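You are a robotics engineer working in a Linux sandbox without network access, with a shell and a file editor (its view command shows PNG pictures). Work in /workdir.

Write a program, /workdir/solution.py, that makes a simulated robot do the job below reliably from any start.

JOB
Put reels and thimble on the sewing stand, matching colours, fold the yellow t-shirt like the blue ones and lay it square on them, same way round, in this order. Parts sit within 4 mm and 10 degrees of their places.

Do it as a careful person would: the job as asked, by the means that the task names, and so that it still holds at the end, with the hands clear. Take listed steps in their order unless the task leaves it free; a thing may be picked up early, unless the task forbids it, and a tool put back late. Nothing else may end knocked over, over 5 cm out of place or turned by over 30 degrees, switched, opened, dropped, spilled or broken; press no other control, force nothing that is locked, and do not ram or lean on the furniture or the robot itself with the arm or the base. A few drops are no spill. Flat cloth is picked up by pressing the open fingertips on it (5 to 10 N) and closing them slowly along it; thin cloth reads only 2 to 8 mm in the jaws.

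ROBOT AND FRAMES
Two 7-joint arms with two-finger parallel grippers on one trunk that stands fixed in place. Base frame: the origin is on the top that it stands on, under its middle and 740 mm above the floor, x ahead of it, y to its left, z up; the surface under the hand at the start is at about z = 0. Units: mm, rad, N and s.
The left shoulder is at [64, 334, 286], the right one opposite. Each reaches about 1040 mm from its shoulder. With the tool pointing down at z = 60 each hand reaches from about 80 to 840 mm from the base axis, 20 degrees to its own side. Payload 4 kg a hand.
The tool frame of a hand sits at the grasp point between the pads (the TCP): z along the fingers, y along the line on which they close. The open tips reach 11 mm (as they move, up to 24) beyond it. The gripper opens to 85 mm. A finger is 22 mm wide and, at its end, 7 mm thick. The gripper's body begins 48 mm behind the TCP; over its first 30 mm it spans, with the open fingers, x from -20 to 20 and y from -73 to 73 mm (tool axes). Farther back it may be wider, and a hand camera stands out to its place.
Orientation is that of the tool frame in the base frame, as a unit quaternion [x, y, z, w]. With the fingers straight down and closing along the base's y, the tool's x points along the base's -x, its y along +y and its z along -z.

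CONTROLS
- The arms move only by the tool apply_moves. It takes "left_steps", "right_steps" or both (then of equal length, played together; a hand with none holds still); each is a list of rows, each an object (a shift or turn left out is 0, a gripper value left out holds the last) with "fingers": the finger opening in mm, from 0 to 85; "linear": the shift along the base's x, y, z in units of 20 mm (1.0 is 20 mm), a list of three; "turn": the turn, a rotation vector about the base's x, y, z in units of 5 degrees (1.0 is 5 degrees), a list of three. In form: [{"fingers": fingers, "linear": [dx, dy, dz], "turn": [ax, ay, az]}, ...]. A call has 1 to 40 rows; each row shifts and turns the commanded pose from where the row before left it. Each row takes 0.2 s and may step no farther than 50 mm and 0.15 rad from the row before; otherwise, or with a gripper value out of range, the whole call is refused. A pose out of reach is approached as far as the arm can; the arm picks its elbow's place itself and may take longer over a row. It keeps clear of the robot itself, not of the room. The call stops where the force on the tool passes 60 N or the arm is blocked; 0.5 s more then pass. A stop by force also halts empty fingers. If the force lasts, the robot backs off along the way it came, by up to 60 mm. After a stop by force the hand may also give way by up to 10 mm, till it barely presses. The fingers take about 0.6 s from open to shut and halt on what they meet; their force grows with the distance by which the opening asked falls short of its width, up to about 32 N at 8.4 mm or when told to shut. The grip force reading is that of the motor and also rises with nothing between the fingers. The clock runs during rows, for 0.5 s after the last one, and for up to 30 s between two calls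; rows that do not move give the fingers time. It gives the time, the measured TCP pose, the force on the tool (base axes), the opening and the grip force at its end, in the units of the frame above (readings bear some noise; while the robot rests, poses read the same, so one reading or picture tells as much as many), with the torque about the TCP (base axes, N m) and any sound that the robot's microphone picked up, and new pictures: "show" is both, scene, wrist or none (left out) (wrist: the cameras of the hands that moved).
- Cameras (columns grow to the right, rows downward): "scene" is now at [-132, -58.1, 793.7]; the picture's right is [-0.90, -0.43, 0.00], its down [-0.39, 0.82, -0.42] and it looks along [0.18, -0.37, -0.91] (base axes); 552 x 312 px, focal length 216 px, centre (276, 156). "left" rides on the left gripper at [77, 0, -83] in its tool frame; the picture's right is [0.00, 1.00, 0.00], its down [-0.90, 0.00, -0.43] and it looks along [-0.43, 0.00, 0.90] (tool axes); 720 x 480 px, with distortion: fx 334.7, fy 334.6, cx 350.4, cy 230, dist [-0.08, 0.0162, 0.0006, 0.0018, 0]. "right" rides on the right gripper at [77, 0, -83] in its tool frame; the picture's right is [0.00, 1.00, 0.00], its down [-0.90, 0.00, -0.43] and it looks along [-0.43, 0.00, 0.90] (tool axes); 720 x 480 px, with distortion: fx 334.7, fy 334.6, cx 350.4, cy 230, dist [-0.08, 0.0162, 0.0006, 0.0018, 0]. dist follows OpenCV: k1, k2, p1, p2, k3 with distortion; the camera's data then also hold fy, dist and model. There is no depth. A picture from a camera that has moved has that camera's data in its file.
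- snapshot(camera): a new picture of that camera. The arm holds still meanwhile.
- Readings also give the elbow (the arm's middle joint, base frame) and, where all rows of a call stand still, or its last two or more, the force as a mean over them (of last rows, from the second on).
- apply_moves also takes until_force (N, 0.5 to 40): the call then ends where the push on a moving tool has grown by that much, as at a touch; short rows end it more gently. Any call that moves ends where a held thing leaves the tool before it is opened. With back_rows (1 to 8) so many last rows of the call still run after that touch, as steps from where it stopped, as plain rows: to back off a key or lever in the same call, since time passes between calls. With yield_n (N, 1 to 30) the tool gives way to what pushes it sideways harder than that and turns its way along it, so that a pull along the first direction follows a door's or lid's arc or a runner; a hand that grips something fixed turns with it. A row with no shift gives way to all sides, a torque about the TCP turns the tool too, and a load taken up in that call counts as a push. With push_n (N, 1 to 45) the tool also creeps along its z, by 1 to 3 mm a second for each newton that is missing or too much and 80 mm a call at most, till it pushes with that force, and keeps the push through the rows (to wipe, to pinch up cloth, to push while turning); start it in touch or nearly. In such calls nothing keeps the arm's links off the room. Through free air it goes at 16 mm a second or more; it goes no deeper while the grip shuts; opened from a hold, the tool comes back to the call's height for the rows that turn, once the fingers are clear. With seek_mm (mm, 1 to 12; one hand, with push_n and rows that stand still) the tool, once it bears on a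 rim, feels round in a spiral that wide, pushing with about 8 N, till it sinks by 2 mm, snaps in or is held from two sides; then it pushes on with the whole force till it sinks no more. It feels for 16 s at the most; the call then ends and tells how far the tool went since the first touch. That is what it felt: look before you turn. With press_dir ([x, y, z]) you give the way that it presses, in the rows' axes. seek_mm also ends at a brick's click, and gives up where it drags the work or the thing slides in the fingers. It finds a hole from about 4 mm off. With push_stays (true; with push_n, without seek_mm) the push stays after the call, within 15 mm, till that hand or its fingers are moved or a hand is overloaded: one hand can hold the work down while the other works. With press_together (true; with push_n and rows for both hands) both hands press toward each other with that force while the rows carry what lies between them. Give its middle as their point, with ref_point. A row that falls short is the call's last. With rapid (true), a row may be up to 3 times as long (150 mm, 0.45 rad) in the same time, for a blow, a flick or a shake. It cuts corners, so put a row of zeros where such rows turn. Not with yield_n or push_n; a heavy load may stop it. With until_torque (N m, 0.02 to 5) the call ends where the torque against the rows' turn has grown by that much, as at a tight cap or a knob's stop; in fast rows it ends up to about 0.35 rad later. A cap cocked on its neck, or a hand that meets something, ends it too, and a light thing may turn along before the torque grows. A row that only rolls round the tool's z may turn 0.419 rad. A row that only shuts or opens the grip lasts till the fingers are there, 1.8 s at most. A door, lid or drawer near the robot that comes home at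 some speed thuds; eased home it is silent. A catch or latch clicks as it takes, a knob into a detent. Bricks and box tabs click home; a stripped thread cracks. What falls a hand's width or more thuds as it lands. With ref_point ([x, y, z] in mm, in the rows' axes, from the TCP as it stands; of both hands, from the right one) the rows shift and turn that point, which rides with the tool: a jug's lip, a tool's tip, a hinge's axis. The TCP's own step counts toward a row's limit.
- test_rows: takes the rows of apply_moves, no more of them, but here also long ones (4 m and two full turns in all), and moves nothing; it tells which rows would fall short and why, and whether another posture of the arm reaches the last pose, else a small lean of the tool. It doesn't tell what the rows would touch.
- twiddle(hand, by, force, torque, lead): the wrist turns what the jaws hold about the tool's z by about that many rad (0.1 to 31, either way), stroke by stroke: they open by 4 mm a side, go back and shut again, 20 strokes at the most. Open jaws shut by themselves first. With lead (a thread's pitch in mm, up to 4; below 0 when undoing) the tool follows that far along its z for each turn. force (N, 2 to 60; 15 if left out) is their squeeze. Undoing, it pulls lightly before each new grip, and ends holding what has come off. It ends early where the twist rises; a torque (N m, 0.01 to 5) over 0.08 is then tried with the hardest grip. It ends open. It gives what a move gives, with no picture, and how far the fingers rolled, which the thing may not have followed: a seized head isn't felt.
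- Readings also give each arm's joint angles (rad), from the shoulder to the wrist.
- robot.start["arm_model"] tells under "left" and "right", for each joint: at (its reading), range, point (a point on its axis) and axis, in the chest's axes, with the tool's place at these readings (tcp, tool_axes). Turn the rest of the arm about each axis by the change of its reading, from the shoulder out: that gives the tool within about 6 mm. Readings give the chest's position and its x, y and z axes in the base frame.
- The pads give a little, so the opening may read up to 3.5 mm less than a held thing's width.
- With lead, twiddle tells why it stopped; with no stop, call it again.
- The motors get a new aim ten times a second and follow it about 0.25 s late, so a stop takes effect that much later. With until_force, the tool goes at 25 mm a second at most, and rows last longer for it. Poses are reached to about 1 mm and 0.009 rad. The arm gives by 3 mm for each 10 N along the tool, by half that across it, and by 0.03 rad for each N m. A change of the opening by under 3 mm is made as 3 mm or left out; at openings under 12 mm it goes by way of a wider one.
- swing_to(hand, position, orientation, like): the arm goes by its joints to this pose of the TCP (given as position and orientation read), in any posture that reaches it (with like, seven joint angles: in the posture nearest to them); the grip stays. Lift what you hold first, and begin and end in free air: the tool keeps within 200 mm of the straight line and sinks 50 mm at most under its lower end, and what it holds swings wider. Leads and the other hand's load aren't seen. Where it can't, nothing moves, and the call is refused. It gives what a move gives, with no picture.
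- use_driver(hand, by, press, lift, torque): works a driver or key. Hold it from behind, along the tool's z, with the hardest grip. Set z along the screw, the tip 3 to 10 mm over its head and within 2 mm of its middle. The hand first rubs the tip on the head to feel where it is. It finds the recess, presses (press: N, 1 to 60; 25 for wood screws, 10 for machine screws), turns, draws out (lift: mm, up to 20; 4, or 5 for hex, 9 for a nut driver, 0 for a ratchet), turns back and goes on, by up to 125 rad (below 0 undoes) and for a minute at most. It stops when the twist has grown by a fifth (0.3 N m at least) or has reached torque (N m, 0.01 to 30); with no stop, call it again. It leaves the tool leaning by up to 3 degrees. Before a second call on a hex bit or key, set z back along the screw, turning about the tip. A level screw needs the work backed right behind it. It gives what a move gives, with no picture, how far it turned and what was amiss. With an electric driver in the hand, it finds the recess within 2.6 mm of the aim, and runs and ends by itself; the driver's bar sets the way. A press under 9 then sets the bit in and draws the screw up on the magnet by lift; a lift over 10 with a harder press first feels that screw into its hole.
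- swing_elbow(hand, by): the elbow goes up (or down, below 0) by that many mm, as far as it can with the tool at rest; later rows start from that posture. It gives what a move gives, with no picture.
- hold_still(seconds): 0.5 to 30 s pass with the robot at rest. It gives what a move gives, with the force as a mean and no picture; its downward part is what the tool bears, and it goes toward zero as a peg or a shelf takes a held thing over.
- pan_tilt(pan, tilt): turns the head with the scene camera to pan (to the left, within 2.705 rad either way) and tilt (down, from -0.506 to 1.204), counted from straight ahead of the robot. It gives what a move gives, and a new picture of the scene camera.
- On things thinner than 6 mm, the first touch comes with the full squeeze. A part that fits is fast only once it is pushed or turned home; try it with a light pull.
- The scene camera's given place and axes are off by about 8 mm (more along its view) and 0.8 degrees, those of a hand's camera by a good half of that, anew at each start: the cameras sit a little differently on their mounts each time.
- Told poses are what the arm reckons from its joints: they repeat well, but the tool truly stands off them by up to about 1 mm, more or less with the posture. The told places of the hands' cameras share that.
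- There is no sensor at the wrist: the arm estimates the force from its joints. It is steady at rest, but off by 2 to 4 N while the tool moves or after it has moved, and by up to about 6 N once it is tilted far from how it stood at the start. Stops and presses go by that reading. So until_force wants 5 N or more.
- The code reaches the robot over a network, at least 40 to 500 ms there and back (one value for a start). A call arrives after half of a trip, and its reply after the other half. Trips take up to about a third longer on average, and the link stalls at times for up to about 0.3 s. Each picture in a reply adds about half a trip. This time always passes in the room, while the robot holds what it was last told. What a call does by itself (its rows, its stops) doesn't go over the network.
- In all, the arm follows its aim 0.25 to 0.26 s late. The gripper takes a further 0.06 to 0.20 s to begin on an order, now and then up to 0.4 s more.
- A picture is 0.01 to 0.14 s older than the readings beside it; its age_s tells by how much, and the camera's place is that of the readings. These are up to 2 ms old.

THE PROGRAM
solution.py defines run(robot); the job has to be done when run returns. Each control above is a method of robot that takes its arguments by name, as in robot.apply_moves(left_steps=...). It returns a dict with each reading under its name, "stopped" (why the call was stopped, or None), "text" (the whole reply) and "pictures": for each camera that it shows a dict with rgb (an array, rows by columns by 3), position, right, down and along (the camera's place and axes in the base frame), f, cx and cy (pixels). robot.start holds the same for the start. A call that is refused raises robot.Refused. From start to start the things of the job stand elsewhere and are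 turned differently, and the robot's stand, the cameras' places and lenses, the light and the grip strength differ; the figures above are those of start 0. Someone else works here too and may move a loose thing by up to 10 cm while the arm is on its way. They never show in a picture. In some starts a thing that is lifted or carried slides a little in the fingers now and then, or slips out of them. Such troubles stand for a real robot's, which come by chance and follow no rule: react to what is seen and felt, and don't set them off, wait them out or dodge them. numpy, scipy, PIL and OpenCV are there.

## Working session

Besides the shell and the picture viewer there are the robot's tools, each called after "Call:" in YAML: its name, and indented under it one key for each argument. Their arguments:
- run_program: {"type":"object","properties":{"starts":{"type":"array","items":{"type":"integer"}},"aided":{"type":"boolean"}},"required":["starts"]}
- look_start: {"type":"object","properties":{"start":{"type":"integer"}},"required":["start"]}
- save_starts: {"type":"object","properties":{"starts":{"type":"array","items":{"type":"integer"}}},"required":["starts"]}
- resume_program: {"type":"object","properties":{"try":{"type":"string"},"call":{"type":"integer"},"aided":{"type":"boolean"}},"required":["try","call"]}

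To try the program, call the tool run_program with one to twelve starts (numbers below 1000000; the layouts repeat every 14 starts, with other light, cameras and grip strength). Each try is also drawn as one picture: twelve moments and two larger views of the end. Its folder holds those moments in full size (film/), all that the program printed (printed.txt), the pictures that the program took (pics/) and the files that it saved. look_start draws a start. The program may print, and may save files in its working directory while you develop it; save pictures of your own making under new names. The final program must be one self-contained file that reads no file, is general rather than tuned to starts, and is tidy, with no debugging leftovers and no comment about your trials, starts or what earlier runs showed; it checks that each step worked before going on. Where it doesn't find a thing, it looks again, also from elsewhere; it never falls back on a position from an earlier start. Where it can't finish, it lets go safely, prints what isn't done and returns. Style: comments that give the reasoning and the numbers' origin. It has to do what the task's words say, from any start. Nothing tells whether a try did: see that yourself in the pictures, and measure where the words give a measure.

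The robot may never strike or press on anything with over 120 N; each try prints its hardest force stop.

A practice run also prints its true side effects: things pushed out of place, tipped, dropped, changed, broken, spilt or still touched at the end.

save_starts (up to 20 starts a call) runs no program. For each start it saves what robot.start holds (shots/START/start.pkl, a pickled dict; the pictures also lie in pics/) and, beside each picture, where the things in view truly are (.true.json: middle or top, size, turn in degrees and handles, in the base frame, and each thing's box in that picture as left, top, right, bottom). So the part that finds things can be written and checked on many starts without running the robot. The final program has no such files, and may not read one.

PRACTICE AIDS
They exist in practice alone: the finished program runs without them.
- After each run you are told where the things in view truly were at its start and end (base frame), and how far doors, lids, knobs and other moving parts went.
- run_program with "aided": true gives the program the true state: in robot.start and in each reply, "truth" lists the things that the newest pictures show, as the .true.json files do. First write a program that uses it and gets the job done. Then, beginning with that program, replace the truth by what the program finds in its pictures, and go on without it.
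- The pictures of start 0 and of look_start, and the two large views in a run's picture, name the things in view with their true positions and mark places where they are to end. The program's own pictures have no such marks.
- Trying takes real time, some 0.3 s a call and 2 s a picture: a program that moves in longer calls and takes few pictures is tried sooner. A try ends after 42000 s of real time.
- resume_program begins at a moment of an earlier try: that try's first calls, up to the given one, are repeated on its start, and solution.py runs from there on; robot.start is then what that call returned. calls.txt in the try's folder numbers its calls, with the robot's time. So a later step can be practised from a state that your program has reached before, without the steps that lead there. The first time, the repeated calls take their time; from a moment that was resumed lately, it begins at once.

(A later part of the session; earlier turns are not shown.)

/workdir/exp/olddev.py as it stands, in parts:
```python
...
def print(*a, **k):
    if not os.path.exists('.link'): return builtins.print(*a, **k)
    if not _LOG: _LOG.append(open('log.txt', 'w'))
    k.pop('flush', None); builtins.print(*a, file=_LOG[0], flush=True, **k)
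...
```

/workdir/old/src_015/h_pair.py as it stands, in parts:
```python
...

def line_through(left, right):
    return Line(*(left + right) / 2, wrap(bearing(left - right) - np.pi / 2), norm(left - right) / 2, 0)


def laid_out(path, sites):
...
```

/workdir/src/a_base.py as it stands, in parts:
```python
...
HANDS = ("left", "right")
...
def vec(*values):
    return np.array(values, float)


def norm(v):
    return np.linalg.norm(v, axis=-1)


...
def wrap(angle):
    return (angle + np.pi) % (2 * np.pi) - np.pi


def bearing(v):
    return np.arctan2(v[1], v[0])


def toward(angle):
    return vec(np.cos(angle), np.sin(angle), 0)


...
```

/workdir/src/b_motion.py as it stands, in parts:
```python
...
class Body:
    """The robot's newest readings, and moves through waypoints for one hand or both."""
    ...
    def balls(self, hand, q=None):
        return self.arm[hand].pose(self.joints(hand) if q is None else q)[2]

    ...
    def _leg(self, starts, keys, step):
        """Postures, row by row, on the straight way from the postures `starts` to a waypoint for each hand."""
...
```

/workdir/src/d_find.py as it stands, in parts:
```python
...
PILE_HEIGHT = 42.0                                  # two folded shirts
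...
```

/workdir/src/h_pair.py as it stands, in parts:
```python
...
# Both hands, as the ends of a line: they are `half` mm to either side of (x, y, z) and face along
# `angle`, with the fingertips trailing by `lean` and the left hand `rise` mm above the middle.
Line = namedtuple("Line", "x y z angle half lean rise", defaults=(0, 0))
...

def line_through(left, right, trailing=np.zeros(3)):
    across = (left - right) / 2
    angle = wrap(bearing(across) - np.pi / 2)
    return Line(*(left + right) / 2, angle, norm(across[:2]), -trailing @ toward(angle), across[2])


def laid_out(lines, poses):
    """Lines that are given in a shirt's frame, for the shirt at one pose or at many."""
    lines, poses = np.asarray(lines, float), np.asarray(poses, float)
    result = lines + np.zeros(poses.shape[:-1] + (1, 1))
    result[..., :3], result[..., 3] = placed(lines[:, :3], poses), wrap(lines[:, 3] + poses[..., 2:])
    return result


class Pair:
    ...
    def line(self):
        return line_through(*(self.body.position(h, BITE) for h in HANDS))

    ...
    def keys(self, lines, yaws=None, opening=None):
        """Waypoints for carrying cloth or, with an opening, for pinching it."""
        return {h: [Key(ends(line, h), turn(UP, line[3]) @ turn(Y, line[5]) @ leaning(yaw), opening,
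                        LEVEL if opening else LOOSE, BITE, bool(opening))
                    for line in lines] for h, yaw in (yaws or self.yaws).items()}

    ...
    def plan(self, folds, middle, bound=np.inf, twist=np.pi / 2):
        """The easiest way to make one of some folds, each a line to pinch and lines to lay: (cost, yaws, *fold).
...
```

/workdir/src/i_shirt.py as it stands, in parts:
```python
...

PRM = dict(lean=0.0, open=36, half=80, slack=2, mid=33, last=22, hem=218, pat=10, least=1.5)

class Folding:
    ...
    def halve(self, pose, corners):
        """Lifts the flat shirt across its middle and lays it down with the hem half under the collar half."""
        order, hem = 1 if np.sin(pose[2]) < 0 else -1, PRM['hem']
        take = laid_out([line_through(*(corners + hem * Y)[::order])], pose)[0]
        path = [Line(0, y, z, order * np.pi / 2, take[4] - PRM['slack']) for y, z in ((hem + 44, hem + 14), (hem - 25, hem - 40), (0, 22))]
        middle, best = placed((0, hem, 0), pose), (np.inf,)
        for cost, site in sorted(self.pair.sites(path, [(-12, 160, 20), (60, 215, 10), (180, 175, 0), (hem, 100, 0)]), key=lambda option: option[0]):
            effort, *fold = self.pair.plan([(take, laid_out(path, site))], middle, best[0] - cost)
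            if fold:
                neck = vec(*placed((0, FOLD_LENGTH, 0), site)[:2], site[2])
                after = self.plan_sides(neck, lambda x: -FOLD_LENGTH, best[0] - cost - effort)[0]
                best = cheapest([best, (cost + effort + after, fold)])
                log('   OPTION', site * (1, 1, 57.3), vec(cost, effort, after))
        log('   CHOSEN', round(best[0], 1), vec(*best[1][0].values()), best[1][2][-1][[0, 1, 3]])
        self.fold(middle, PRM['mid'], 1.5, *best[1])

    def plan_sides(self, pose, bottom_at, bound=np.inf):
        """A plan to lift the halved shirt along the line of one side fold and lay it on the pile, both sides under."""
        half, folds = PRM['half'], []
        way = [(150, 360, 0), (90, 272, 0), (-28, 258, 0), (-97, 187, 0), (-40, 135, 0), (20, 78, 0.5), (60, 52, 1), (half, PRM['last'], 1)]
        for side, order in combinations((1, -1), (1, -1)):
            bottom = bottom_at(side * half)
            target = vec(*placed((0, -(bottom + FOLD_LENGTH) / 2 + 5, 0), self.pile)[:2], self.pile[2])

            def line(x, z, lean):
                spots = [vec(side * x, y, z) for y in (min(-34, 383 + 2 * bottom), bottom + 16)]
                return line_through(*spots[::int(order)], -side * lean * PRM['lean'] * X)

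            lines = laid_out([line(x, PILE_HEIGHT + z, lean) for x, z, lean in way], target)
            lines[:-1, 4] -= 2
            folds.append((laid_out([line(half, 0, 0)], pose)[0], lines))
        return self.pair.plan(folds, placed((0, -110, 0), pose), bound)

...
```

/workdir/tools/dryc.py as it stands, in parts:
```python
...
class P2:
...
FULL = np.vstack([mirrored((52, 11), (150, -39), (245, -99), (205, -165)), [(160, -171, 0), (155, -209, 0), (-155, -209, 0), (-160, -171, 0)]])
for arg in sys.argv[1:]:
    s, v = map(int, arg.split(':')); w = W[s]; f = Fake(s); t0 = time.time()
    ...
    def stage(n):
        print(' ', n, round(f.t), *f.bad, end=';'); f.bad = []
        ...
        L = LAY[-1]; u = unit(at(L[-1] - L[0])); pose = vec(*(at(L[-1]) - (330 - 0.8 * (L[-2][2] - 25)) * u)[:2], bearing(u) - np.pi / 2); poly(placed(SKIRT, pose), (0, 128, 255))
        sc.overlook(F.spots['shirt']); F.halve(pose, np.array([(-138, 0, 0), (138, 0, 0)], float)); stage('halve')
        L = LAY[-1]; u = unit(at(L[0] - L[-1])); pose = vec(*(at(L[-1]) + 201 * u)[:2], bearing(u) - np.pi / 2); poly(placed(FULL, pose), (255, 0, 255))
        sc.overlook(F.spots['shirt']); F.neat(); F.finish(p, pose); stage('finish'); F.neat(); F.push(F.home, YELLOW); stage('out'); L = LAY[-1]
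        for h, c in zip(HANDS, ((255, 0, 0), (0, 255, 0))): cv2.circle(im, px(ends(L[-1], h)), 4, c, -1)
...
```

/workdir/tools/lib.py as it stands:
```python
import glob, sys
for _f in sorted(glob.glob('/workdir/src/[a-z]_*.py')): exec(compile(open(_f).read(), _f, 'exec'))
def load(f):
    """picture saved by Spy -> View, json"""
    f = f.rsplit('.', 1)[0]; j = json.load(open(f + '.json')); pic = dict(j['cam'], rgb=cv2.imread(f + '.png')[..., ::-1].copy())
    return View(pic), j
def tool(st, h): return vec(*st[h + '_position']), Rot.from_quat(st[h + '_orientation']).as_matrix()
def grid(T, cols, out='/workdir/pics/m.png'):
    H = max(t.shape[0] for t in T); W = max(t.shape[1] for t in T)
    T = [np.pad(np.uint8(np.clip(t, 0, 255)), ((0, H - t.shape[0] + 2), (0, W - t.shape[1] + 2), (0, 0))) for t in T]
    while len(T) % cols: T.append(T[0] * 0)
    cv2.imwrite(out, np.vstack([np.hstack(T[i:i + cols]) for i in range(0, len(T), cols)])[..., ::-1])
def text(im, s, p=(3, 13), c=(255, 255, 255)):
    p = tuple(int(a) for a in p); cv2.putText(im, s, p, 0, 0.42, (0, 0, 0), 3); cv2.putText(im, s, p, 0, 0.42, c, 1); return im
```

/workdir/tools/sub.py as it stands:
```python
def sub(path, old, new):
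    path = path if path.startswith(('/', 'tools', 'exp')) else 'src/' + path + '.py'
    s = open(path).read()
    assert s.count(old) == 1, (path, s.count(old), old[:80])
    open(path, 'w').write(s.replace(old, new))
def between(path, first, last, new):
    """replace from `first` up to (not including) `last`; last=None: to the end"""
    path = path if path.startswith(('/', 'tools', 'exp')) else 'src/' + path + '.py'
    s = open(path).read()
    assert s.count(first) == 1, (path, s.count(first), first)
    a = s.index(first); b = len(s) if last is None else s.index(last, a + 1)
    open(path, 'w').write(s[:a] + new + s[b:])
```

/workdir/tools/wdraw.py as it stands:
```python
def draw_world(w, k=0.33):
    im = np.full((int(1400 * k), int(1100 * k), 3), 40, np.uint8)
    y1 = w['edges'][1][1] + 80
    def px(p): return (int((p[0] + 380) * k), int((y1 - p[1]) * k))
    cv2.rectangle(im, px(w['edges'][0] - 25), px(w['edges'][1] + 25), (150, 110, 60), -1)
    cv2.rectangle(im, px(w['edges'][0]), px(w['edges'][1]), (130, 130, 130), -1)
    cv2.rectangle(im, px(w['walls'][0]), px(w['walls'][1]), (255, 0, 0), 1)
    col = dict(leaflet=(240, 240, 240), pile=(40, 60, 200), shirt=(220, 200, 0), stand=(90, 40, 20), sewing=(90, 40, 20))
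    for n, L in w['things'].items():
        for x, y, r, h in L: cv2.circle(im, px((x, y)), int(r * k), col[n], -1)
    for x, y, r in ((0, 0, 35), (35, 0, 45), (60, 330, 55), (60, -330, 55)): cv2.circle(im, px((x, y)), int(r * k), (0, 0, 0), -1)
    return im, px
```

```bash
cd /workdir && python3 - <<'EOF' > /tmp/dryg.py
s = open('tools/dryc.py').read()
s = s.replace("for arg in sys.argv[1:]:", '''_leg = Body._leg
def leg(self, starts, keys, step):
    tr = _leg(self, starts, keys, step)
    if any(x.name == os.environ.get('IN', 'halve') for x in traceback.extract_stack()):
        rad = self.arm['left'].radius; print('  LEG', [np.int_(k.p).tolist() for k in keys.values()])
        for P in tr:
            B = [self.balls(h, P[h]) for h in HANDS]; G = norm(B[0][:, None] - B[1]) - rad[:, None] - rad
            print('     ', int(G.min()), *np.unravel_index(G.argmin(), G.shape), *[f'{np.int_(b[6]).tolist()} {np.round(P[h], 1).tolist()}'.replace(', ', ',') for b, h in zip(B, HANDS)])
    return tr
Body._leg = leg
for arg in sys.argv[1:]:''').replace("stage('halve')\n", "stage('halve')\n        if os.environ.get('IN', 'halve') == 'halve': continue\n").replace("grid(T,", "T and grid(T,")
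print(s)
EOF
python3 /tmp/dryg.py 5:0 > /tmp/g5.txt & python3 /tmp/dryg.py 10:0 > /tmp/g10.txt; wait; tail -n 42 /tmp/g5.txt; tail -n 60 /tmp/g10.txt
```

```text
  LEG [[177, 91, 110], [241, -176, 110]]
      80 15 11 [208,37,489] [1.1,0.2,-0.0,2.1,0.0,1.1,0.2] [299,-114,483] [0.7,0.2,-0.1,2.1,0.1,1.1,-2.1]
      75 15 11 [195,58,464] [1.1,0.2,-0.0,2.2,0.0,0.9,0.2] [263,-114,459] [0.8,0.2,-0.1,2.2,0.1,0.9,-2.3]
      81 15 11 [179,89,436] [1.1,0.2,-0.0,2.3,0.0,0.6,0.2] [230,-129,432] [0.9,0.2,-0.0,2.3,0.2,0.7,-2.4]
  LEG [[177, 91, 40], [241, -176, 40]]
      79 15 11 [180,83,401] [1.1,0.3,-0.0,2.4,0.0,0.5,0.2] [231,-129,398] [0.9,0.3,-0.0,2.4,0.2,0.5,-2.4]
      78 15 11 [181,78,366] [1.1,0.4,-0.0,2.4,0.0,0.4,0.2] [231,-129,363] [0.9,0.4,-0.0,2.4,0.3,0.4,-2.5]
  LEG [[177, 89, 130], [240, -174, 130]]
      79 15 11 [184,74,381] [1.1,0.4,-0.0,2.3,0.0,0.4,0.2] [248,-133,379] [0.8,0.4,0.0,2.4,0.2,0.5,-2.3]
      81 15 11 [187,70,418] [1.1,0.3,-0.0,2.3,0.0,0.6,0.2] [265,-136,416] [0.8,0.3,-0.0,2.3,0.1,0.7,-2.1]
      83 15 11 [190,66,455] [1.1,0.2,-0.0,2.2,0.0,0.8,0.2] [283,-140,451] [0.7,0.2,-0.0,2.2,0.0,0.9,-2.0]
  LEG [[177, 89, 257], [240, -174, 257]]
      71 15 11 [200,30,492] [1.1,0.2,-0.0,2.1,0.0,1.1,0.2] [309,-119,486] [0.7,0.2,-0.0,2.1,-0.0,1.1,-2.0]
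      63 10 11 [205,4,528] [1.1,0.2,-0.0,1.9,0.0,1.3,0.2] [329,-103,520] [0.7,0.2,-0.0,1.9,-0.0,1.3,-2.0]
      52 10 11 [201,-18,564] [1.1,0.2,-0.0,1.8,0.1,1.5,0.1] [347,-90,553] [0.7,0.2,-0.0,1.8,-0.0,1.5,-2.0]
  LEG [[209, 117, 244], [240, -153, 244]]
      47 10 11 [186,-19,553] [1.2,0.2,-0.0,1.8,0.2,1.5,0.1] [338,-81,551] [0.7,0.2,-0.0,1.8,-0.0,1.5,-2.1]
      44 10 11 [169,-17,539] [1.3,0.2,-0.0,1.9,0.2,1.4,0.1] [329,-73,548] [0.8,0.2,-0.0,1.8,-0.0,1.5,-2.2]
  LEG [[80, 142, 232], [80, -129, 232]]
      35 10 11 [127,-21,529] [1.3,0.2,-0.0,1.9,0.2,1.4,0.0] [293,-50,538] [0.9,0.2,0.0,1.9,-0.0,1.5,-2.4]
      35 10 11 [80,-18,522] [1.3,0.2,-0.2,1.9,0.3,1.5,-0.1] [260,-33,529] [1.0,0.2,-0.0,1.9,-0.1,1.5,-2.5]
      35 10 11 [30,-9,515] [1.4,0.2,-0.3,2.0,0.3,1.5,-0.2] [216,-13,522] [1.1,0.2,-0.0,1.9,-0.1,1.5,-2.7]
      36 10 8 [-8,38,528] [0.9,0.2,-1.1,2.0,0.3,1.4,-0.5] [148,10,519] [1.3,0.2,-0.0,1.9,-0.1,1.5,-2.9]
  LEG [[149, 142, 178], [149, -129, 178]]
      42 10 8 [-9,40,518] [0.9,0.2,-1.0,2.1,0.4,1.4,-0.5] [155,5,514] [1.3,0.2,0.0,2.0,-0.1,1.4,-2.8]
      41 10 8 [0,34,507] [1.0,0.2,-0.8,2.1,0.4,1.4,-0.4] [163,0,509] [1.3,0.2,-0.0,2.0,-0.1,1.4,-2.8]
      44 10 8 [7,34,499] [1.1,0.2,-0.8,2.1,0.4,1.3,-0.4] [170,-6,505] [1.2,0.2,-0.0,2.0,-0.0,1.3,-2.8]
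      45 10 11 [17,34,491] [1.1,0.2,-0.7,2.1,0.4,1.3,-0.4] [177,-12,500] [1.2,0.2,-0.0,2.0,-0.0,1.3,-2.8]
      53 15 11 [45,66,496] [0.6,0.2,-1.2,2.2,0.5,1.2,-0.4] [183,-19,496] [1.2,0.2,-0.0,2.0,-0.0,1.3,-2.7]
      48 15 11 [280,105,477] [0.7,0.2,-0.1,2.1,-0.2,1.2,0.9] [190,-26,491] [1.2,0.2,-0.0,2.1,-0.0,1.2,-2.7]
      61 15 11 [302,137,466] [0.7,0.2,-0.0,2.2,-0.3,1.2,1.1] [197,-31,485] [1.1,0.2,-0.0,2.1,-0.0,1.2,-2.7]
  LEG [[342, 142, 22], [342, -129, 22]]
      64 15 11 [308,137,456] [0.7,0.3,-0.0,2.2,-0.3,1.1,1.1] [214,-42,472] [1.1,0.2,0.0,2.1,0.0,1.1,-2.7]
      68 15 11 [313,138,446] [0.6,0.3,-0.0,2.2,-0.2,1.0,1.1] [230,-53,458] [1.0,0.3,0.0,2.1,0.0,1.0,-2.6]
      72 15 11 [318,139,435] [0.6,0.3,-0.0,2.2,-0.2,0.9,1.1] [246,-64,444] [1.0,0.3,0.0,2.2,0.0,0.9,-2.6]
      76 15 11 [323,140,423] [0.6,0.4,-0.0,2.2,-0.2,0.8,1.1] [262,-75,429] [0.9,0.3,0.0,2.2,0.1,0.8,-2.5]
      80 15 11 [327,140,410] [0.6,0.4,-0.0,2.2,-0.2,0.8,1.1] [279,-86,414] [0.8,0.4,0.0,2.2,0.1,0.7,-2.5]
      85 15 11 [331,141,396] [0.6,0.4,-0.0,2.2,-0.1,0.7,1.1] [295,-97,398] [0.8,0.4,0.0,2.2,0.1,0.6,-2.4]
      90 15 11 [335,142,381] [0.6,0.5,-0.0,2.2,-0.1,0.6,1.1] [311,-108,382] [0.7,0.5,0.0,2.2,0.1,0.5,-2.3]
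      95 15 11 [339,142,365] [0.6,0.5,-0.0,2.2,-0.1,0.5,1.0] [327,-119,365] [0.7,0.5,0.0,2.2,0.0,0.5,-2.3]
      100 15 11 [343,143,348] [0.6,0.6,0.0,2.2,-0.0,0.4,1.0] [343,-130,348] [0.6,0.6,-0.0,2.2,-0.0,0.4,-2.2]
  halve 118  ARMS 13 6/6;      118 6 6 [400,117,639] [0.6,0.2,-0.0,1.5,0.0,1.6,-1.4] [386,-96,641] [0.6,0.2,-0.0,1.5,0.0,1.6,-1.5]
      116 6 6 [398,116,632] [0.6,0.2,-0.0,1.6,0.0,1.6,-1.5] [383,-95,633] [0.6,0.2,-0.0,1.6,0.0,1.6,-1.6]
      115 6 6 [397,117,625] [0.6,0.2,-0.0,1.6,-0.0,1.6,-1.6] [380,-94,626] [0.6,0.2,-0.0,1.6,0.0,1.5,-1.7]
      116 6 6 [396,118,617] [0.6,0.2,-0.0,1.6,-0.0,1.6,-1.8] [378,-93,619] [0.6,0.2,-0.0,1.6,0.0,1.5,-1.8]
      118 6 6 [395,119,610] [0.6,0.2,-0.0,1.6,-0.0,1.5,-1.9] [376,-93,612] [0.6,0.2,-0.0,1.6,0.0,1.5,-2.0]
      121 6 6 [393,122,602] [0.6,0.2,-0.0,1.6,-0.0,1.5,-2.0] [374,-94,605] [0.6,0.2,-0.0,1.6,0.0,1.5,-2.1]
      126 6 6 [391,125,595] [0.6,0.2,-0.0,1.7,-0.1,1.5,-2.1] [372,-96,598] [0.6,0.2,-0.0,1.7,0.0,1.5,-2.2]
  LEG [[218, 156, 200], [218, -143, 200]]
      100 6 6 [367,111,565] [0.6,0.2,-0.0,1.8,-0.0,1.5,-2.2] [347,-84,567] [0.7,0.2,-0.0,1.8,0.0,1.4,-2.3]
      80 6 6 [339,100,535] [0.7,0.2,-0.0,1.9,-0.0,1.4,-2.2] [319,-74,538] [0.8,0.2,-0.0,1.9,0.0,1.4,-2.4]
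      65 6 6 [307,92,507] [0.8,0.2,-0.0,2.0,-0.0,1.3,-2.3] [288,-67,509] [0.9,0.2,-0.0,2.0,-0.0,1.3,-2.4]
  LEG [[218, 144, 110], [218, -131, 110]]
      72 6 6 [278,91,485] [0.8,0.2,-0.0,2.1,-0.0,1.1,-2.4] [265,-77,487] [0.9,0.2,-0.0,2.1,0.0,1.1,-2.5]
      92 6 6 [249,97,461] [0.9,0.2,-0.0,2.2,0.0,0.9,-2.5] [242,-90,462] [0.9,0.2,-0.0,2.2,0.0,0.9,-2.5]
      125 11 11 [219,115,435] [0.9,0.2,-0.0,2.3,0.1,0.7,-2.6] [218,-113,436] [0.9,0.2,-0.0,2.3,0.1,0.6,-2.6]
  LEG [[218, 144, 40], [218, -131, 40]]
      123 11 11 [219,115,400] [0.9,0.3,0.0,2.4,0.1,0.5,-2.6] [218,-110,400] [0.9,0.3,0.0,2.4,0.1,0.5,-2.6]
      122 11 11 [219,115,365] [0.9,0.4,0.0,2.4,0.2,0.4,-2.7] [218,-107,365] [1.0,0.4,0.0,2.4,0.1,0.4,-2.7]
  LEG [[218, 142, 130], [218, -129, 130]]
      119 11 11 [229,112,380] [0.9,0.4,-0.0,2.4,0.1,0.5,-2.6] [226,-104,380] [0.9,0.4,0.0,2.4,0.1,0.5,-2.6]
      116 11 11 [240,109,416] [0.9,0.3,-0.0,2.3,0.0,0.7,-2.5] [235,-102,417] [0.9,0.3,-0.0,2.3,0.0,0.6,-2.5]
      111 6 6 [250,106,453] [0.9,0.2,-0.0,2.2,0.0,0.8,-2.4] [243,-100,454] [0.9,0.2,-0.0,2.2,0.0,0.8,-2.5]
  LEG [[218, 142, 257], [218, -129, 257]]
      85 6 6 [296,105,487] [0.7,0.2,-0.0,2.1,-0.1,1.1,-2.3] [266,-73,490] [0.9,0.2,-0.0,2.1,0.0,1.1,-2.5]
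      76 6 6 [333,110,518] [0.7,0.2,-0.0,2.0,-0.1,1.3,-2.2] [283,-53,525] [0.9,0.2,-0.0,1.9,-0.0,1.3,-2.5]
      74 6 6 [363,120,548] [0.6,0.2,-0.0,1.8,-0.2,1.5,-2.1] [298,-37,559] [0.9,0.2,-0.0,1.8,-0.0,1.5,-2.5]
  LEG [[201, 133, 244], [232, -136, 244]]
      66 6 6 [357,111,547] [0.6,0.2,-0.0,1.8,-0.2,1.5,-2.2] [300,-40,558] [0.9,0.2,-0.0,1.8,-0.0,1.5,-2.4]
      68 6 6 [355,112,545] [0.6,0.2,-0.1,1.9,-0.2,1.5,-2.2] [302,-43,556] [0.9,0.2,-0.0,1.8,-0.0,1.5,-2.4]
      65 6 6 [345,110,546] [0.4,0.2,-0.3,1.9,-0.1,1.5,-2.3] [305,-46,555] [0.9,0.2,-0.0,1.8,-0.0,1.5,-2.4]
      70 6 6 [318,116,555] [0.0,0.2,-0.8,1.9,-0.1,1.4,-2.4] [307,-49,553] [0.8,0.2,-0.0,1.8,-0.0,1.5,-2.3]
      69 6 6 [154,4,541] [0.7,0.2,-0.7,1.9,0.4,1.4,-2.9] [309,-52,552] [0.8,0.2,-0.0,1.8,-0.0,1.5,-2.3]
      67 6 6 [154,-16,530] [1.4,0.2,0.2,1.9,0.2,1.4,-2.9] [312,-55,550] [0.8,0.2,-0.0,1.8,-0.0,1.4,-2.3]
  LEG [[64, 123, 232], [127, -141, 232]]
      63 6 6 [157,-17,531] [1.4,0.2,0.1,1.9,0.2,1.5,-2.9] [311,-54,544] [0.8,0.2,-0.0,1.8,-0.0,1.5,-2.3]
      63 6 6 [152,-18,531] [1.4,0.2,0.1,1.9,0.1,1.5,-2.9] [308,-54,538] [0.8,0.2,-0.1,1.9,-0.1,1.5,-2.3]
      63 6 6 [140,-19,529] [1.4,0.2,0.1,1.9,0.1,1.5,-2.9] [297,-51,534] [0.8,0.2,-0.1,1.9,-0.1,1.5,-2.3]
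      63 6 6 [117,-18,529] [1.3,0.2,-0.1,1.9,0.1,1.5,-2.9] [275,-39,530] [0.8,0.2,-0.1,1.9,-0.1,1.5,-2.4]
      63 6 6 [115,-23,525] [1.6,0.2,0.3,1.9,0.0,1.5,-2.9] [274,-25,518] [0.6,0.3,-0.5,1.9,-0.0,1.5,-2.5]
      63 6 6 [108,-19,525] [1.7,0.2,0.4,1.9,-0.1,1.5,-2.9] [267,-26,512] [0.7,0.3,-0.4,1.9,-0.1,1.5,-2.5]
      86 11 11 [303,125,454] [0.7,0.3,-0.0,2.2,-0.5,1.4,-2.3] [130,14,518] [1.4,0.2,0.0,1.9,0.1,1.5,-2.7]
  LEG [[131, 139, 178], [194, -125, 178]]
      76 11 11 [285,111,472] [0.8,0.2,-0.0,2.1,-0.4,1.4,-2.4] [147,7,515] [1.3,0.2,-0.0,2.0,0.1,1.4,-2.7]
      63 6 6 [277,91,476] [0.9,0.2,0.1,2.1,-0.4,1.4,-2.4] [149,3,511] [1.3,0.2,-0.1,2.0,0.1,1.4,-2.7]
      64 6 6 [273,97,478] [0.8,0.2,-0.0,2.1,-0.4,1.3,-2.5] [152,-3,507] [1.2,0.2,-0.2,2.0,0.2,1.3,-2.7]
      65 6 6 [274,94,476] [0.9,0.2,0.1,2.1,-0.3,1.3,-2.4] [159,-14,505] [1.0,0.2,-0.4,2.0,0.2,1.3,-2.7]
      62 11 11 [298,55,449] [0.8,0.4,-0.0,2.0,-0.3,1.4,-2.5] [161,-15,498] [1.2,0.2,-0.0,2.0,0.2,1.2,-2.7]
      65 6 6 [277,95,469] [0.8,0.2,-0.1,2.1,-0.3,1.2,-2.5] [219,-51,501] [0.6,0.2,-0.5,2.1,0.1,1.2,-2.5]
      87 6 6 [91,45,488] [2.4,0.2,1.2,2.2,0.0,1.1,-2.9] [246,-52,492] [1.0,0.2,-0.0,2.0,-0.0,1.1,-2.3]
  LEG [[319, 183, 22], [381, -80, 22]]
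      77 6 6 [117,39,467] [1.9,0.2,0.7,2.2,0.1,1.0,-2.9] [261,-55,477] [0.9,0.3,0.0,2.1,0.0,1.1,-2.3]
      76 6 6 [146,53,454] [1.6,0.2,0.4,2.2,0.1,0.9,-2.9] [277,-59,462] [0.9,0.3,0.0,2.1,0.0,1.0,-2.2]
      81 6 6 [186,80,444] [1.2,0.2,0.1,2.3,0.2,0.8,-2.9] [292,-62,447] [0.9,0.4,0.0,2.1,0.0,0.9,-2.2]
      102 6 6 [202,102,430] [1.0,0.2,0.0,2.3,0.2,0.7,-2.9] [307,-65,431] [0.8,0.4,0.0,2.1,0.0,0.8,-2.2]
      112 6 6 [227,116,414] [0.9,0.3,0.0,2.3,0.2,0.6,-2.8] [322,-68,415] [0.8,0.4,0.0,2.0,0.0,0.8,-2.1]
      118 11 11 [254,131,398] [0.8,0.3,0.0,2.4,0.2,0.5,-2.7] [337,-72,399] [0.7,0.5,0.0,2.0,0.0,0.7,-2.1]
      124 11 11 [280,146,382] [0.7,0.4,0.0,2.3,0.1,0.5,-2.6] [352,-75,382] [0.7,0.5,0.0,2.0,0.0,0.6,-2.1]
      130 11 11 [306,162,365] [0.6,0.5,0.0,2.3,0.1,0.4,-2.5] [367,-78,365] [0.7,0.6,0.0,2.0,0.0,0.6,-2.0]
      137 11 11 [332,177,348] [0.5,0.5,-0.0,2.3,0.0,0.4,-2.3] [382,-82,348] [0.7,0.6,-0.0,2.0,-0.0,0.5,-2.0]
  halve 128  ARMS -48 6/6  JUMP 0.9;
```

```bash
cd /workdir && python3 - <<'EOF'
exec(open('tools/sub.py').read())
sub('h_pair', '''def line_through(left, right, trailing=np.zeros(3)):
    across = (left - right) / 2
    angle = wrap(bearing(across) - np.pi / 2)
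    return Line(*(left + right) / 2, angle, norm(across[:2]), -trailing @ toward(angle), across[2])
''', '''def line_through(left, right):
    across = (left - right) / 2
    return Line(*(left + right) / 2, wrap(bearing(across) - np.pi / 2), norm(across[:2]), 0, across[2])
''')
sub('h_pair', "with the fingertips trailing by `lean`", "with the wrists leaning ahead by `lean`")
sub('i_shirt', '''            effort, *fold = self.pair.plan([(take, laid_out(path, site))], middle, best[0] - cost)
''', '''            lines = laid_out(path, site)
            if abs(site[1]) < 160:
                # Wrists keep 30 cm from their shoulders; between the arms' feet they meet unless they lean ahead.
                lines[:, 5] = np.clip(1.1 - lines[:, 0] / 300, 0, 0.85)
            effort, *fold = self.pair.plan([(take, lines)], middle, best[0] - cost)
''')
sub('i_shirt', "way = [(150, 360, 0), (90, 272, 0), (-28, 258, 0), (-97, 187, 0), (-40, 135, 0), (20, 78, 0.5), (60, 52, 1), (half, PRM['last'], 1)]",
 "way = [(150, 360), (90, 272), (-28, 258), (-97, 187), (-40, 135), (20, 78), (60, 52), (half, PRM['last'])]")
sub('i_shirt', '''            def line(x, z, lean):
                spots = [vec(side * x, y, z) for y in (min(-34, 383 + 2 * bottom), bottom + 16)]
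                return line_through(*spots[::int(order)], -side * lean * PRM['lean'] * X)

            lines = laid_out([line(x, PILE_HEIGHT + z, lean) for x, z, lean in way], target)
''', '''            def line(x, z):
                return line_through(*[vec(side * x, y, z) for y in (min(-34, 383 + 2 * bottom), bottom + 16)][::int(order)])

            lines = laid_out([line(x, PILE_HEIGHT + z) for x, z in way], target)
''')
sub('i_shirt', "line(half, 0, 0)", "line(half, 0)")
sub('i_shirt', "dict(lean=0.0, ", "dict(")
EOF
python3 /tmp/dryg.py 5:0 > /tmp/g5.txt & python3 /tmp/dryg.py 10:0 > /tmp/g10.txt; wait; tail -n 42 /tmp/g5.txt | awk 'NR%2==0'; echo; tail -n 42 /tmp/g10.txt | awk 'NR%2==0'
```

```text
  LEG [[177, 91, 40], [241, -176, 40]]
      78 15 11 [181,78,366] [1.1,0.4,-0.0,2.4,0.0,0.4,0.2] [231,-129,363] [0.9,0.4,-0.0,2.4,0.3,0.4,-2.5]
      81 15 11 [216,89,357] [1.0,0.5,-0.0,2.4,-0.3,0.4,0.6] [268,-127,356] [0.8,0.5,0.0,2.4,0.1,0.5,-2.2]
      87 15 11 [285,109,373] [0.8,0.5,-0.0,2.3,-0.4,0.7,0.9] [340,-124,373] [0.6,0.5,-0.0,2.2,-0.1,0.8,-1.9]
      94 15 11 [348,128,373] [0.6,0.5,-0.0,2.1,-0.5,1.0,1.1] [407,-122,373] [0.5,0.6,-0.0,2.0,-0.1,1.1,-1.8]
      100 15 11 [403,144,360] [0.5,0.6,0.0,2.0,-0.5,1.2,1.2] [466,-122,360] [0.5,0.7,0.0,1.8,-0.2,1.4,-1.7]
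      100 15 11 [403,144,402] [0.5,0.5,0.0,2.0,-0.5,1.3,1.1] [466,-122,402] [0.5,0.6,0.0,1.8,-0.2,1.5,-1.7]
      100 15 11 [403,144,486] [0.5,0.3,0.0,1.9,-0.5,1.6,1.0] [466,-122,487] [0.5,0.5,0.0,1.7,-0.2,1.8,-1.8]
      96 15 11 [427,144,482] [0.5,0.4,0.0,1.8,-0.4,1.6,1.1] [459,-124,482] [0.5,0.5,0.0,1.7,-0.3,1.7,-1.9]
      100 15 11 [467,142,474] [0.4,0.5,0.0,1.7,-0.2,1.7,1.3] [435,-129,474] [0.5,0.4,0.0,1.8,-0.4,1.6,-2.0]
      96 15 11 [448,139,472] [0.5,0.5,0.0,1.8,-0.2,1.7,1.4] [400,-126,469] [0.5,0.4,0.0,1.9,-0.5,1.5,-2.1]
      93 15 11 [407,132,467] [0.5,0.4,0.0,1.9,-0.1,1.6,1.4] [328,-118,461] [0.7,0.3,0.0,2.1,-0.7,1.4,-2.2]
      95 15 11 [362,127,462] [0.6,0.3,0.0,2.0,-0.1,1.6,1.5] [251,-110,452] [0.9,0.2,-0.0,2.2,-0.9,1.2,-2.3]
      95 15 11 [366,125,460] [0.6,0.4,-0.0,2.0,-0.1,1.5,1.5] [254,-114,452] [0.8,0.2,0.0,2.2,-0.8,1.1,-2.3]
      97 15 11 [374,121,454] [0.6,0.4,0.0,2.0,-0.1,1.4,1.5] [257,-120,450] [0.8,0.2,-0.0,2.2,-0.7,1.0,-2.3]
  LEG [[388, 112, 22], [266, -129, 22]]
      97 15 11 [383,117,436] [0.6,0.4,-0.0,2.0,-0.1,1.2,1.5] [266,-124,434] [0.8,0.3,-0.0,2.3,-0.6,0.9,-2.4]
      96 15 11 [387,115,417] [0.6,0.5,-0.0,2.0,-0.0,1.0,1.5] [273,-124,415] [0.8,0.3,-0.0,2.3,-0.5,0.7,-2.4]
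      95 15 11 [389,113,394] [0.6,0.5,-0.0,2.0,-0.0,0.8,1.5] [278,-124,392] [0.8,0.4,-0.0,2.3,-0.4,0.6,-2.5]
      93 15 11 [391,113,365] [0.6,0.6,-0.0,2.0,-0.0,0.6,1.5] [282,-122,364] [0.7,0.5,-0.0,2.3,-0.2,0.4,-2.6]
  halve 119;

      72 6 6 [278,91,485] [0.8,0.2,-0.1,2.1,0.0,1.1,0.7] [265,-77,487] [0.9,0.2,-0.0,2.1,0.0,1.1,-2.5]
      88 15 11 [219,115,435] [0.9,0.2,-0.0,2.3,0.1,0.7,0.6] [218,-113,436] [0.9,0.2,-0.0,2.3,0.1,0.6,-2.6]
      86 15 11 [219,115,400] [0.9,0.3,0.0,2.4,0.1,0.5,0.5] [218,-110,400] [0.9,0.3,0.0,2.4,0.1,0.5,-2.6]
  LEG [[218, 142, 130], [218, -129, 130]]
      89 15 11 [293,123,367] [0.7,0.5,-0.0,2.3,-0.2,0.6,1.0] [292,-114,367] [0.7,0.5,-0.0,2.3,-0.2,0.6,-2.1]
      93 15 11 [363,132,374] [0.6,0.5,-0.0,2.1,-0.3,0.9,1.2] [363,-121,374] [0.6,0.5,-0.0,2.1,-0.3,0.9,-2.0]
      98 15 11 [426,140,365] [0.5,0.6,-0.0,2.0,-0.3,1.2,1.3] [426,-127,365] [0.5,0.6,-0.0,1.9,-0.3,1.2,-1.9]
  LEG [[218, 142, 257], [218, -129, 257]]
      100 15 11 [454,143,440] [0.4,0.5,0.0,1.8,-0.3,1.6,1.3] [454,-130,440] [0.5,0.5,0.0,1.8,-0.3,1.6,-1.9]
  LEG [[223, 142, 244], [223, -129, 244]]
  LEG [[88, 142, 232], [88, -129, 232]]
      100 15 11 [391,143,464] [0.5,0.4,0.0,2.0,-0.4,1.6,1.2] [391,-130,464] [0.5,0.4,0.0,1.9,-0.4,1.6,-2.0]
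      100 15 11 [324,143,458] [0.6,0.3,0.0,2.1,-0.4,1.5,1.2] [324,-130,458] [0.6,0.3,0.0,2.1,-0.5,1.4,-2.0]
      100 15 11 [328,143,457] [0.6,0.3,-0.0,2.1,-0.4,1.4,1.2] [328,-130,457] [0.6,0.3,0.0,2.1,-0.4,1.4,-2.0]
      100 15 11 [333,143,454] [0.6,0.3,0.0,2.1,-0.4,1.3,1.2] [333,-130,454] [0.6,0.3,0.0,2.1,-0.4,1.3,-2.0]
  LEG [[350, 142, 22], [350, -129, 22]]
      100 15 11 [342,143,437] [0.6,0.3,-0.0,2.1,-0.3,1.1,1.2] [342,-130,437] [0.6,0.4,-0.0,2.1,-0.3,1.1,-2.0]
      100 15 11 [346,143,418] [0.6,0.4,-0.0,2.1,-0.2,0.9,1.2] [346,-130,418] [0.6,0.4,-0.0,2.1,-0.2,0.9,-2.0]
      100 15 11 [348,143,394] [0.6,0.5,-0.0,2.2,-0.2,0.7,1.1] [348,-130,394] [0.6,0.5,-0.0,2.1,-0.2,0.7,-2.0]
      100 15 11 [350,143,365] [0.6,0.5,-0.0,2.2,-0.1,0.5,1.1] [350,-130,365] [0.6,0.5,-0.0,2.2,-0.1,0.5,-2.1]
  halve 123;
```

```bash
cd /workdir && IN=finish python3 /tmp/dryg.py 10:0 > /tmp/g10.txt & IN=finish python3 /tmp/dryg.py 7:0 > /tmp/g7.txt; wait; cat /tmp/g10.txt | awk 'NR%2==0 || /LEG/'
```

```text
10:0  out 14;  grab 42;  spread 67;  flatten 102;  halve 123;  LEG [[233, 427, 306], [564, -61, 309]]
      454 0 14 [290,703,658] [-1.0,0.3,0.0,1.4,-0.1,1.8,2.5] [408,-98,681] [0.6,0.3,-0.0,1.4,-0.0,1.7,-0.6]
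      459 0 14 [303,663,654] [-0.9,0.2,-0.0,1.5,-0.1,1.8,2.2] [432,-93,674] [0.6,0.3,0.0,1.3,0.0,1.7,-0.6]
      469 0 14 [323,632,643] [-0.9,0.2,-0.0,1.5,-0.0,1.8,1.9] [457,-87,668] [0.5,0.4,0.0,1.2,0.0,1.7,-0.5]
      480 0 14 [347,605,629] [-0.8,0.2,-0.0,1.6,0.0,1.8,1.6] [481,-82,661] [0.5,0.4,0.0,1.2,0.0,1.6,-0.5]
      480 15 14 [367,577,614] [-0.7,0.2,-0.1,1.6,0.0,1.8,1.2] [505,-76,654] [0.5,0.5,0.0,1.1,0.0,1.6,-0.5]
      468 15 14 [381,550,598] [-0.6,0.2,-0.0,1.7,0.0,1.8,0.9] [529,-71,647] [0.5,0.6,-0.0,1.0,0.0,1.6,-0.5]
      463 15 14 [390,527,583] [-0.6,0.2,-0.0,1.7,0.0,1.8,0.7] [553,-66,639] [0.5,0.6,-0.0,0.9,0.0,1.6,-0.5]
  LEG [[228, 238, 253], [621, 30, 254]]
      336 9 14 [422,380,548] [-0.3,0.2,-0.1,1.8,0.0,1.7,0.1] [585,-28,613] [0.5,0.8,-0.0,0.7,-0.0,1.6,-0.5]
      206 6 6 [404,225,534] [0.2,0.2,-0.1,1.9,0.0,1.6,-0.3] [605,6,591] [0.6,0.9,-0.0,0.5,-0.0,1.7,-0.6]
  LEG [[111, 86, 200], [411, 86, 200]]
      90 6 4 [302,78,518] [0.7,0.2,-0.1,2.0,-0.0,1.5,-0.8] [533,48,559] [0.7,0.8,0.0,0.9,0.0,1.5,-0.7]
      65 6 4 [201,13,513] [1.1,0.2,-0.0,2.0,-0.1,1.3,-1.1] [452,73,537] [0.8,0.7,-0.0,1.2,0.0,1.3,-0.8]
  LEG [[183, 86, 110], [338, 86, 110]]
      81 15 11 [111,29,484] [1.0,0.2,-0.5,2.1,0.3,1.0,-1.6] [383,85,490] [0.9,0.6,0.0,1.4,-0.0,1.1,-0.9]
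      52 15 11 [57,65,434] [1.5,0.2,-0.0,2.3,0.6,0.7,-2.1] [354,85,454] [1.0,0.6,0.0,1.5,-0.0,1.0,-1.0]
  LEG [[183, 86, 40], [338, 86, 40]]
      41 15 11 [71,64,345] [1.4,0.5,-0.1,2.4,1.1,0.5,-2.8] [373,85,364] [0.9,0.8,0.0,1.6,-0.1,0.9,-0.8]
  LEG [[196, 87, 130], [323, 5, 130]]
      35 15 11 [77,60,341] [1.5,0.5,0.1,2.4,0.9,0.4,-2.5] [374,73,356] [0.9,0.8,0.0,1.6,-0.1,0.8,-0.9]
      35 15 11 [66,34,360] [1.5,0.5,-0.0,2.3,0.7,0.6,-2.1] [372,53,384] [0.9,0.7,0.0,1.7,-0.1,0.9,-1.0]
      35 15 11 [60,18,379] [1.6,0.4,-0.0,2.3,0.6,0.8,-1.8] [362,34,412] [0.9,0.6,0.0,1.7,-0.1,0.9,-1.2]
      35 15 11 [50,4,397] [1.6,0.4,0.0,2.2,0.6,0.9,-1.6] [339,14,442] [0.9,0.5,0.0,1.8,-0.0,0.9,-1.4]
  LEG [[197, 87, 427], [324, 5, 427]]
      40 15 13 [50,-54,424] [1.6,0.4,0.0,2.0,0.5,1.3,-1.3] [324,4,496] [0.9,0.4,-0.0,1.8,-0.0,1.0,-1.5]
      35 15 13 [69,-73,463] [1.5,0.4,0.0,1.9,0.4,1.4,-1.2] [334,-10,535] [0.9,0.3,-0.0,1.7,-0.1,1.1,-1.4]
      35 15 13 [84,-67,513] [1.5,0.3,0.0,1.8,0.4,1.5,-1.0] [352,-4,573] [0.8,0.3,0.0,1.6,-0.1,1.3,-1.3]
      35 15 11 [55,-36,555] [1.3,0.2,-0.3,1.8,0.5,1.6,-1.3] [341,6,614] [0.9,0.3,0.0,1.5,-0.0,1.4,-1.4]
      35 15 13 [97,-47,612] [1.4,0.2,-0.1,1.7,0.4,1.7,-0.8] [352,-5,653] [0.8,0.3,0.0,1.4,-0.1,1.5,-1.4]
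      35 15 13 [178,22,680] [0.3,0.1,-1.0,1.6,0.2,1.7,-0.4] [395,15,686] [0.9,0.4,0.2,1.1,-0.2,1.8,-1.3]
      38 9 14 [426,227,591] [0.0,0.2,-0.3,1.7,-0.7,1.9,-0.2] [325,2,733] [0.9,0.3,0.0,1.2,-0.0,1.7,-1.5]
  LEG [[201, 185, 422], [331, 108, 422]]
      43 15 14 [419,333,584] [-0.6,0.2,-0.7,1.8,-0.6,1.9,0.1] [330,64,750] [1.0,0.4,-0.0,0.9,-0.0,1.8,-1.5]
  LEG [[245, 283, 418], [378, 211, 418]]
      39 15 14 [375,447,615] [-1.3,0.2,-1.1,1.7,-0.5,1.9,0.5] [339,124,744] [1.0,0.6,-0.0,0.6,-0.0,1.8,-1.5]
      42 15 14 [350,504,634] [-1.5,0.2,-1.2,1.7,-0.4,1.9,0.7] [346,153,738] [1.0,0.7,0.0,0.4,-0.0,1.8,-1.5]
  LEG [[249, 380, 414], [385, 314, 414]]
      58 15 14 [324,538,635] [-1.7,0.2,-1.2,1.7,-0.4,1.9,0.8] [361,150,731] [1.0,0.7,0.0,0.4,-0.1,1.8,-1.5]
      79 15 14 [287,578,651] [-1.8,0.2,-1.2,1.7,-0.4,1.9,1.0] [394,148,710] [1.0,0.8,0.0,0.4,-0.3,1.6,-1.5]
  LEG [[213, 478, 410], [351, 417, 410]]
      94 15 14 [191,651,663] [-2.1,0.2,-1.1,1.6,-0.3,1.9,1.3] [324,207,683] [1.1,0.8,-0.0,0.4,-0.1,1.3,-1.6]
  LEG [[217, 576, 406], [358, 520, 406]]
      73 15 14 [202,685,701] [-1.7,0.2,-0.7,1.4,-0.1,1.9,1.4] [276,262,632] [1.2,0.9,0.0,0.4,-0.0,1.0,-1.6]
  LEG [[222, 674, 402], [364, 623, 402]]
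      57 15 14 [233,696,725] [-1.1,0.2,-0.0,1.3,-0.0,1.8,1.5] [271,309,544] [1.3,1.0,-0.0,0.4,-0.0,0.6,-1.6]
  LEG [[202, 617, 314], [344, 567, 314]]
      51 15 14 [234,696,679] [-1.1,0.2,-0.0,1.4,-0.0,1.7,1.5] [268,319,509] [1.3,1.1,0.0,0.4,-0.0,0.6,-1.6]
      44 15 14 [234,690,630] [-1.1,0.2,-0.0,1.6,-0.0,1.6,1.5] [268,321,515] [1.3,1.1,0.0,0.4,-0.0,0.8,-1.6]
  LEG [[163, 506, 300], [305, 456, 300]]
      46 15 14 [229,692,620] [-1.1,0.2,0.0,1.6,-0.0,1.7,1.5] [265,314,531] [1.3,1.0,-0.0,0.4,-0.0,0.9,-1.6]
      46 15 14 [227,688,597] [-1.1,0.2,0.0,1.7,-0.0,1.7,1.4] [260,303,559] [1.3,1.0,-0.0,0.4,-0.0,1.0,-1.6]
      46 15 14 [225,680,569] [-1.1,0.2,0.0,1.7,-0.1,1.8,1.4] [257,297,581] [1.3,1.0,0.0,0.4,-0.0,1.2,-1.6]
  LEG [[140, 441, 229], [282, 390, 229]]
      44 15 14 [214,668,549] [-1.1,0.2,-0.0,1.8,-0.1,1.7,1.4] [257,300,574] [1.3,1.0,-0.0,0.4,-0.0,1.3,-1.6]
      40 15 14 [195,646,508] [-1.2,0.2,-0.0,2.0,-0.1,1.6,1.5] [259,308,556] [1.3,1.0,0.0,0.4,-0.0,1.4,-1.6]
  LEG [[159, 494, 177], [301, 444, 177]]
      37 15 14 [177,629,481] [-1.2,0.2,-0.0,2.1,-0.1,1.3,1.6] [265,325,503] [1.3,1.1,-0.0,0.4,-0.0,1.3,-1.6]
  LEG [[179, 551, 120], [321, 501, 120]]
      36 15 14 [166,605,457] [-1.2,0.2,-0.0,2.2,-0.1,0.9,1.6] [277,341,431] [1.3,1.2,0.0,0.4,-0.0,1.1,-1.6]
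  LEG [[192, 589, 94], [334, 539, 94]]
      35 15 14 [162,603,418] [-1.2,0.3,0.0,2.3,-0.2,0.6,1.7] [278,354,357] [1.3,1.3,0.0,0.4,-0.0,0.8,-1.6]
  LEG [[197, 608, 64], [343, 557, 64]]
      38 15 14 [165,614,403] [-1.2,0.4,-0.0,2.3,-0.2,0.5,1.7] [279,355,335] [1.3,1.3,-0.0,0.4,-0.0,0.8,-1.6]
  LEG [[193, 669, 237], [358, 468, 229]]
      127 15 14 [189,665,532] [-1.2,0.2,-0.0,1.9,-0.0,1.1,1.3] [293,315,468] [1.2,1.1,-0.0,0.5,-0.0,0.9,-1.3]
  LEG [[240, 700, 268], [334, 436, 264]]
      124 2 6 [239,700,595] [-1.1,0.3,0.0,1.6,0.0,1.3,1.1] [287,299,556] [1.2,1.0,0.0,0.4,-0.0,1.3,-1.2]
  LEG [[300, 718, 300], [300, 418, 300]]
      109 0 11 [269,710,610] [-1.1,0.3,-0.0,1.5,0.0,1.3,1.1] [273,294,577] [1.2,1.0,-0.0,0.4,-0.0,1.3,-1.2]
  finish 169  ARMS -1 9/11;  out 196; cpu 43
```

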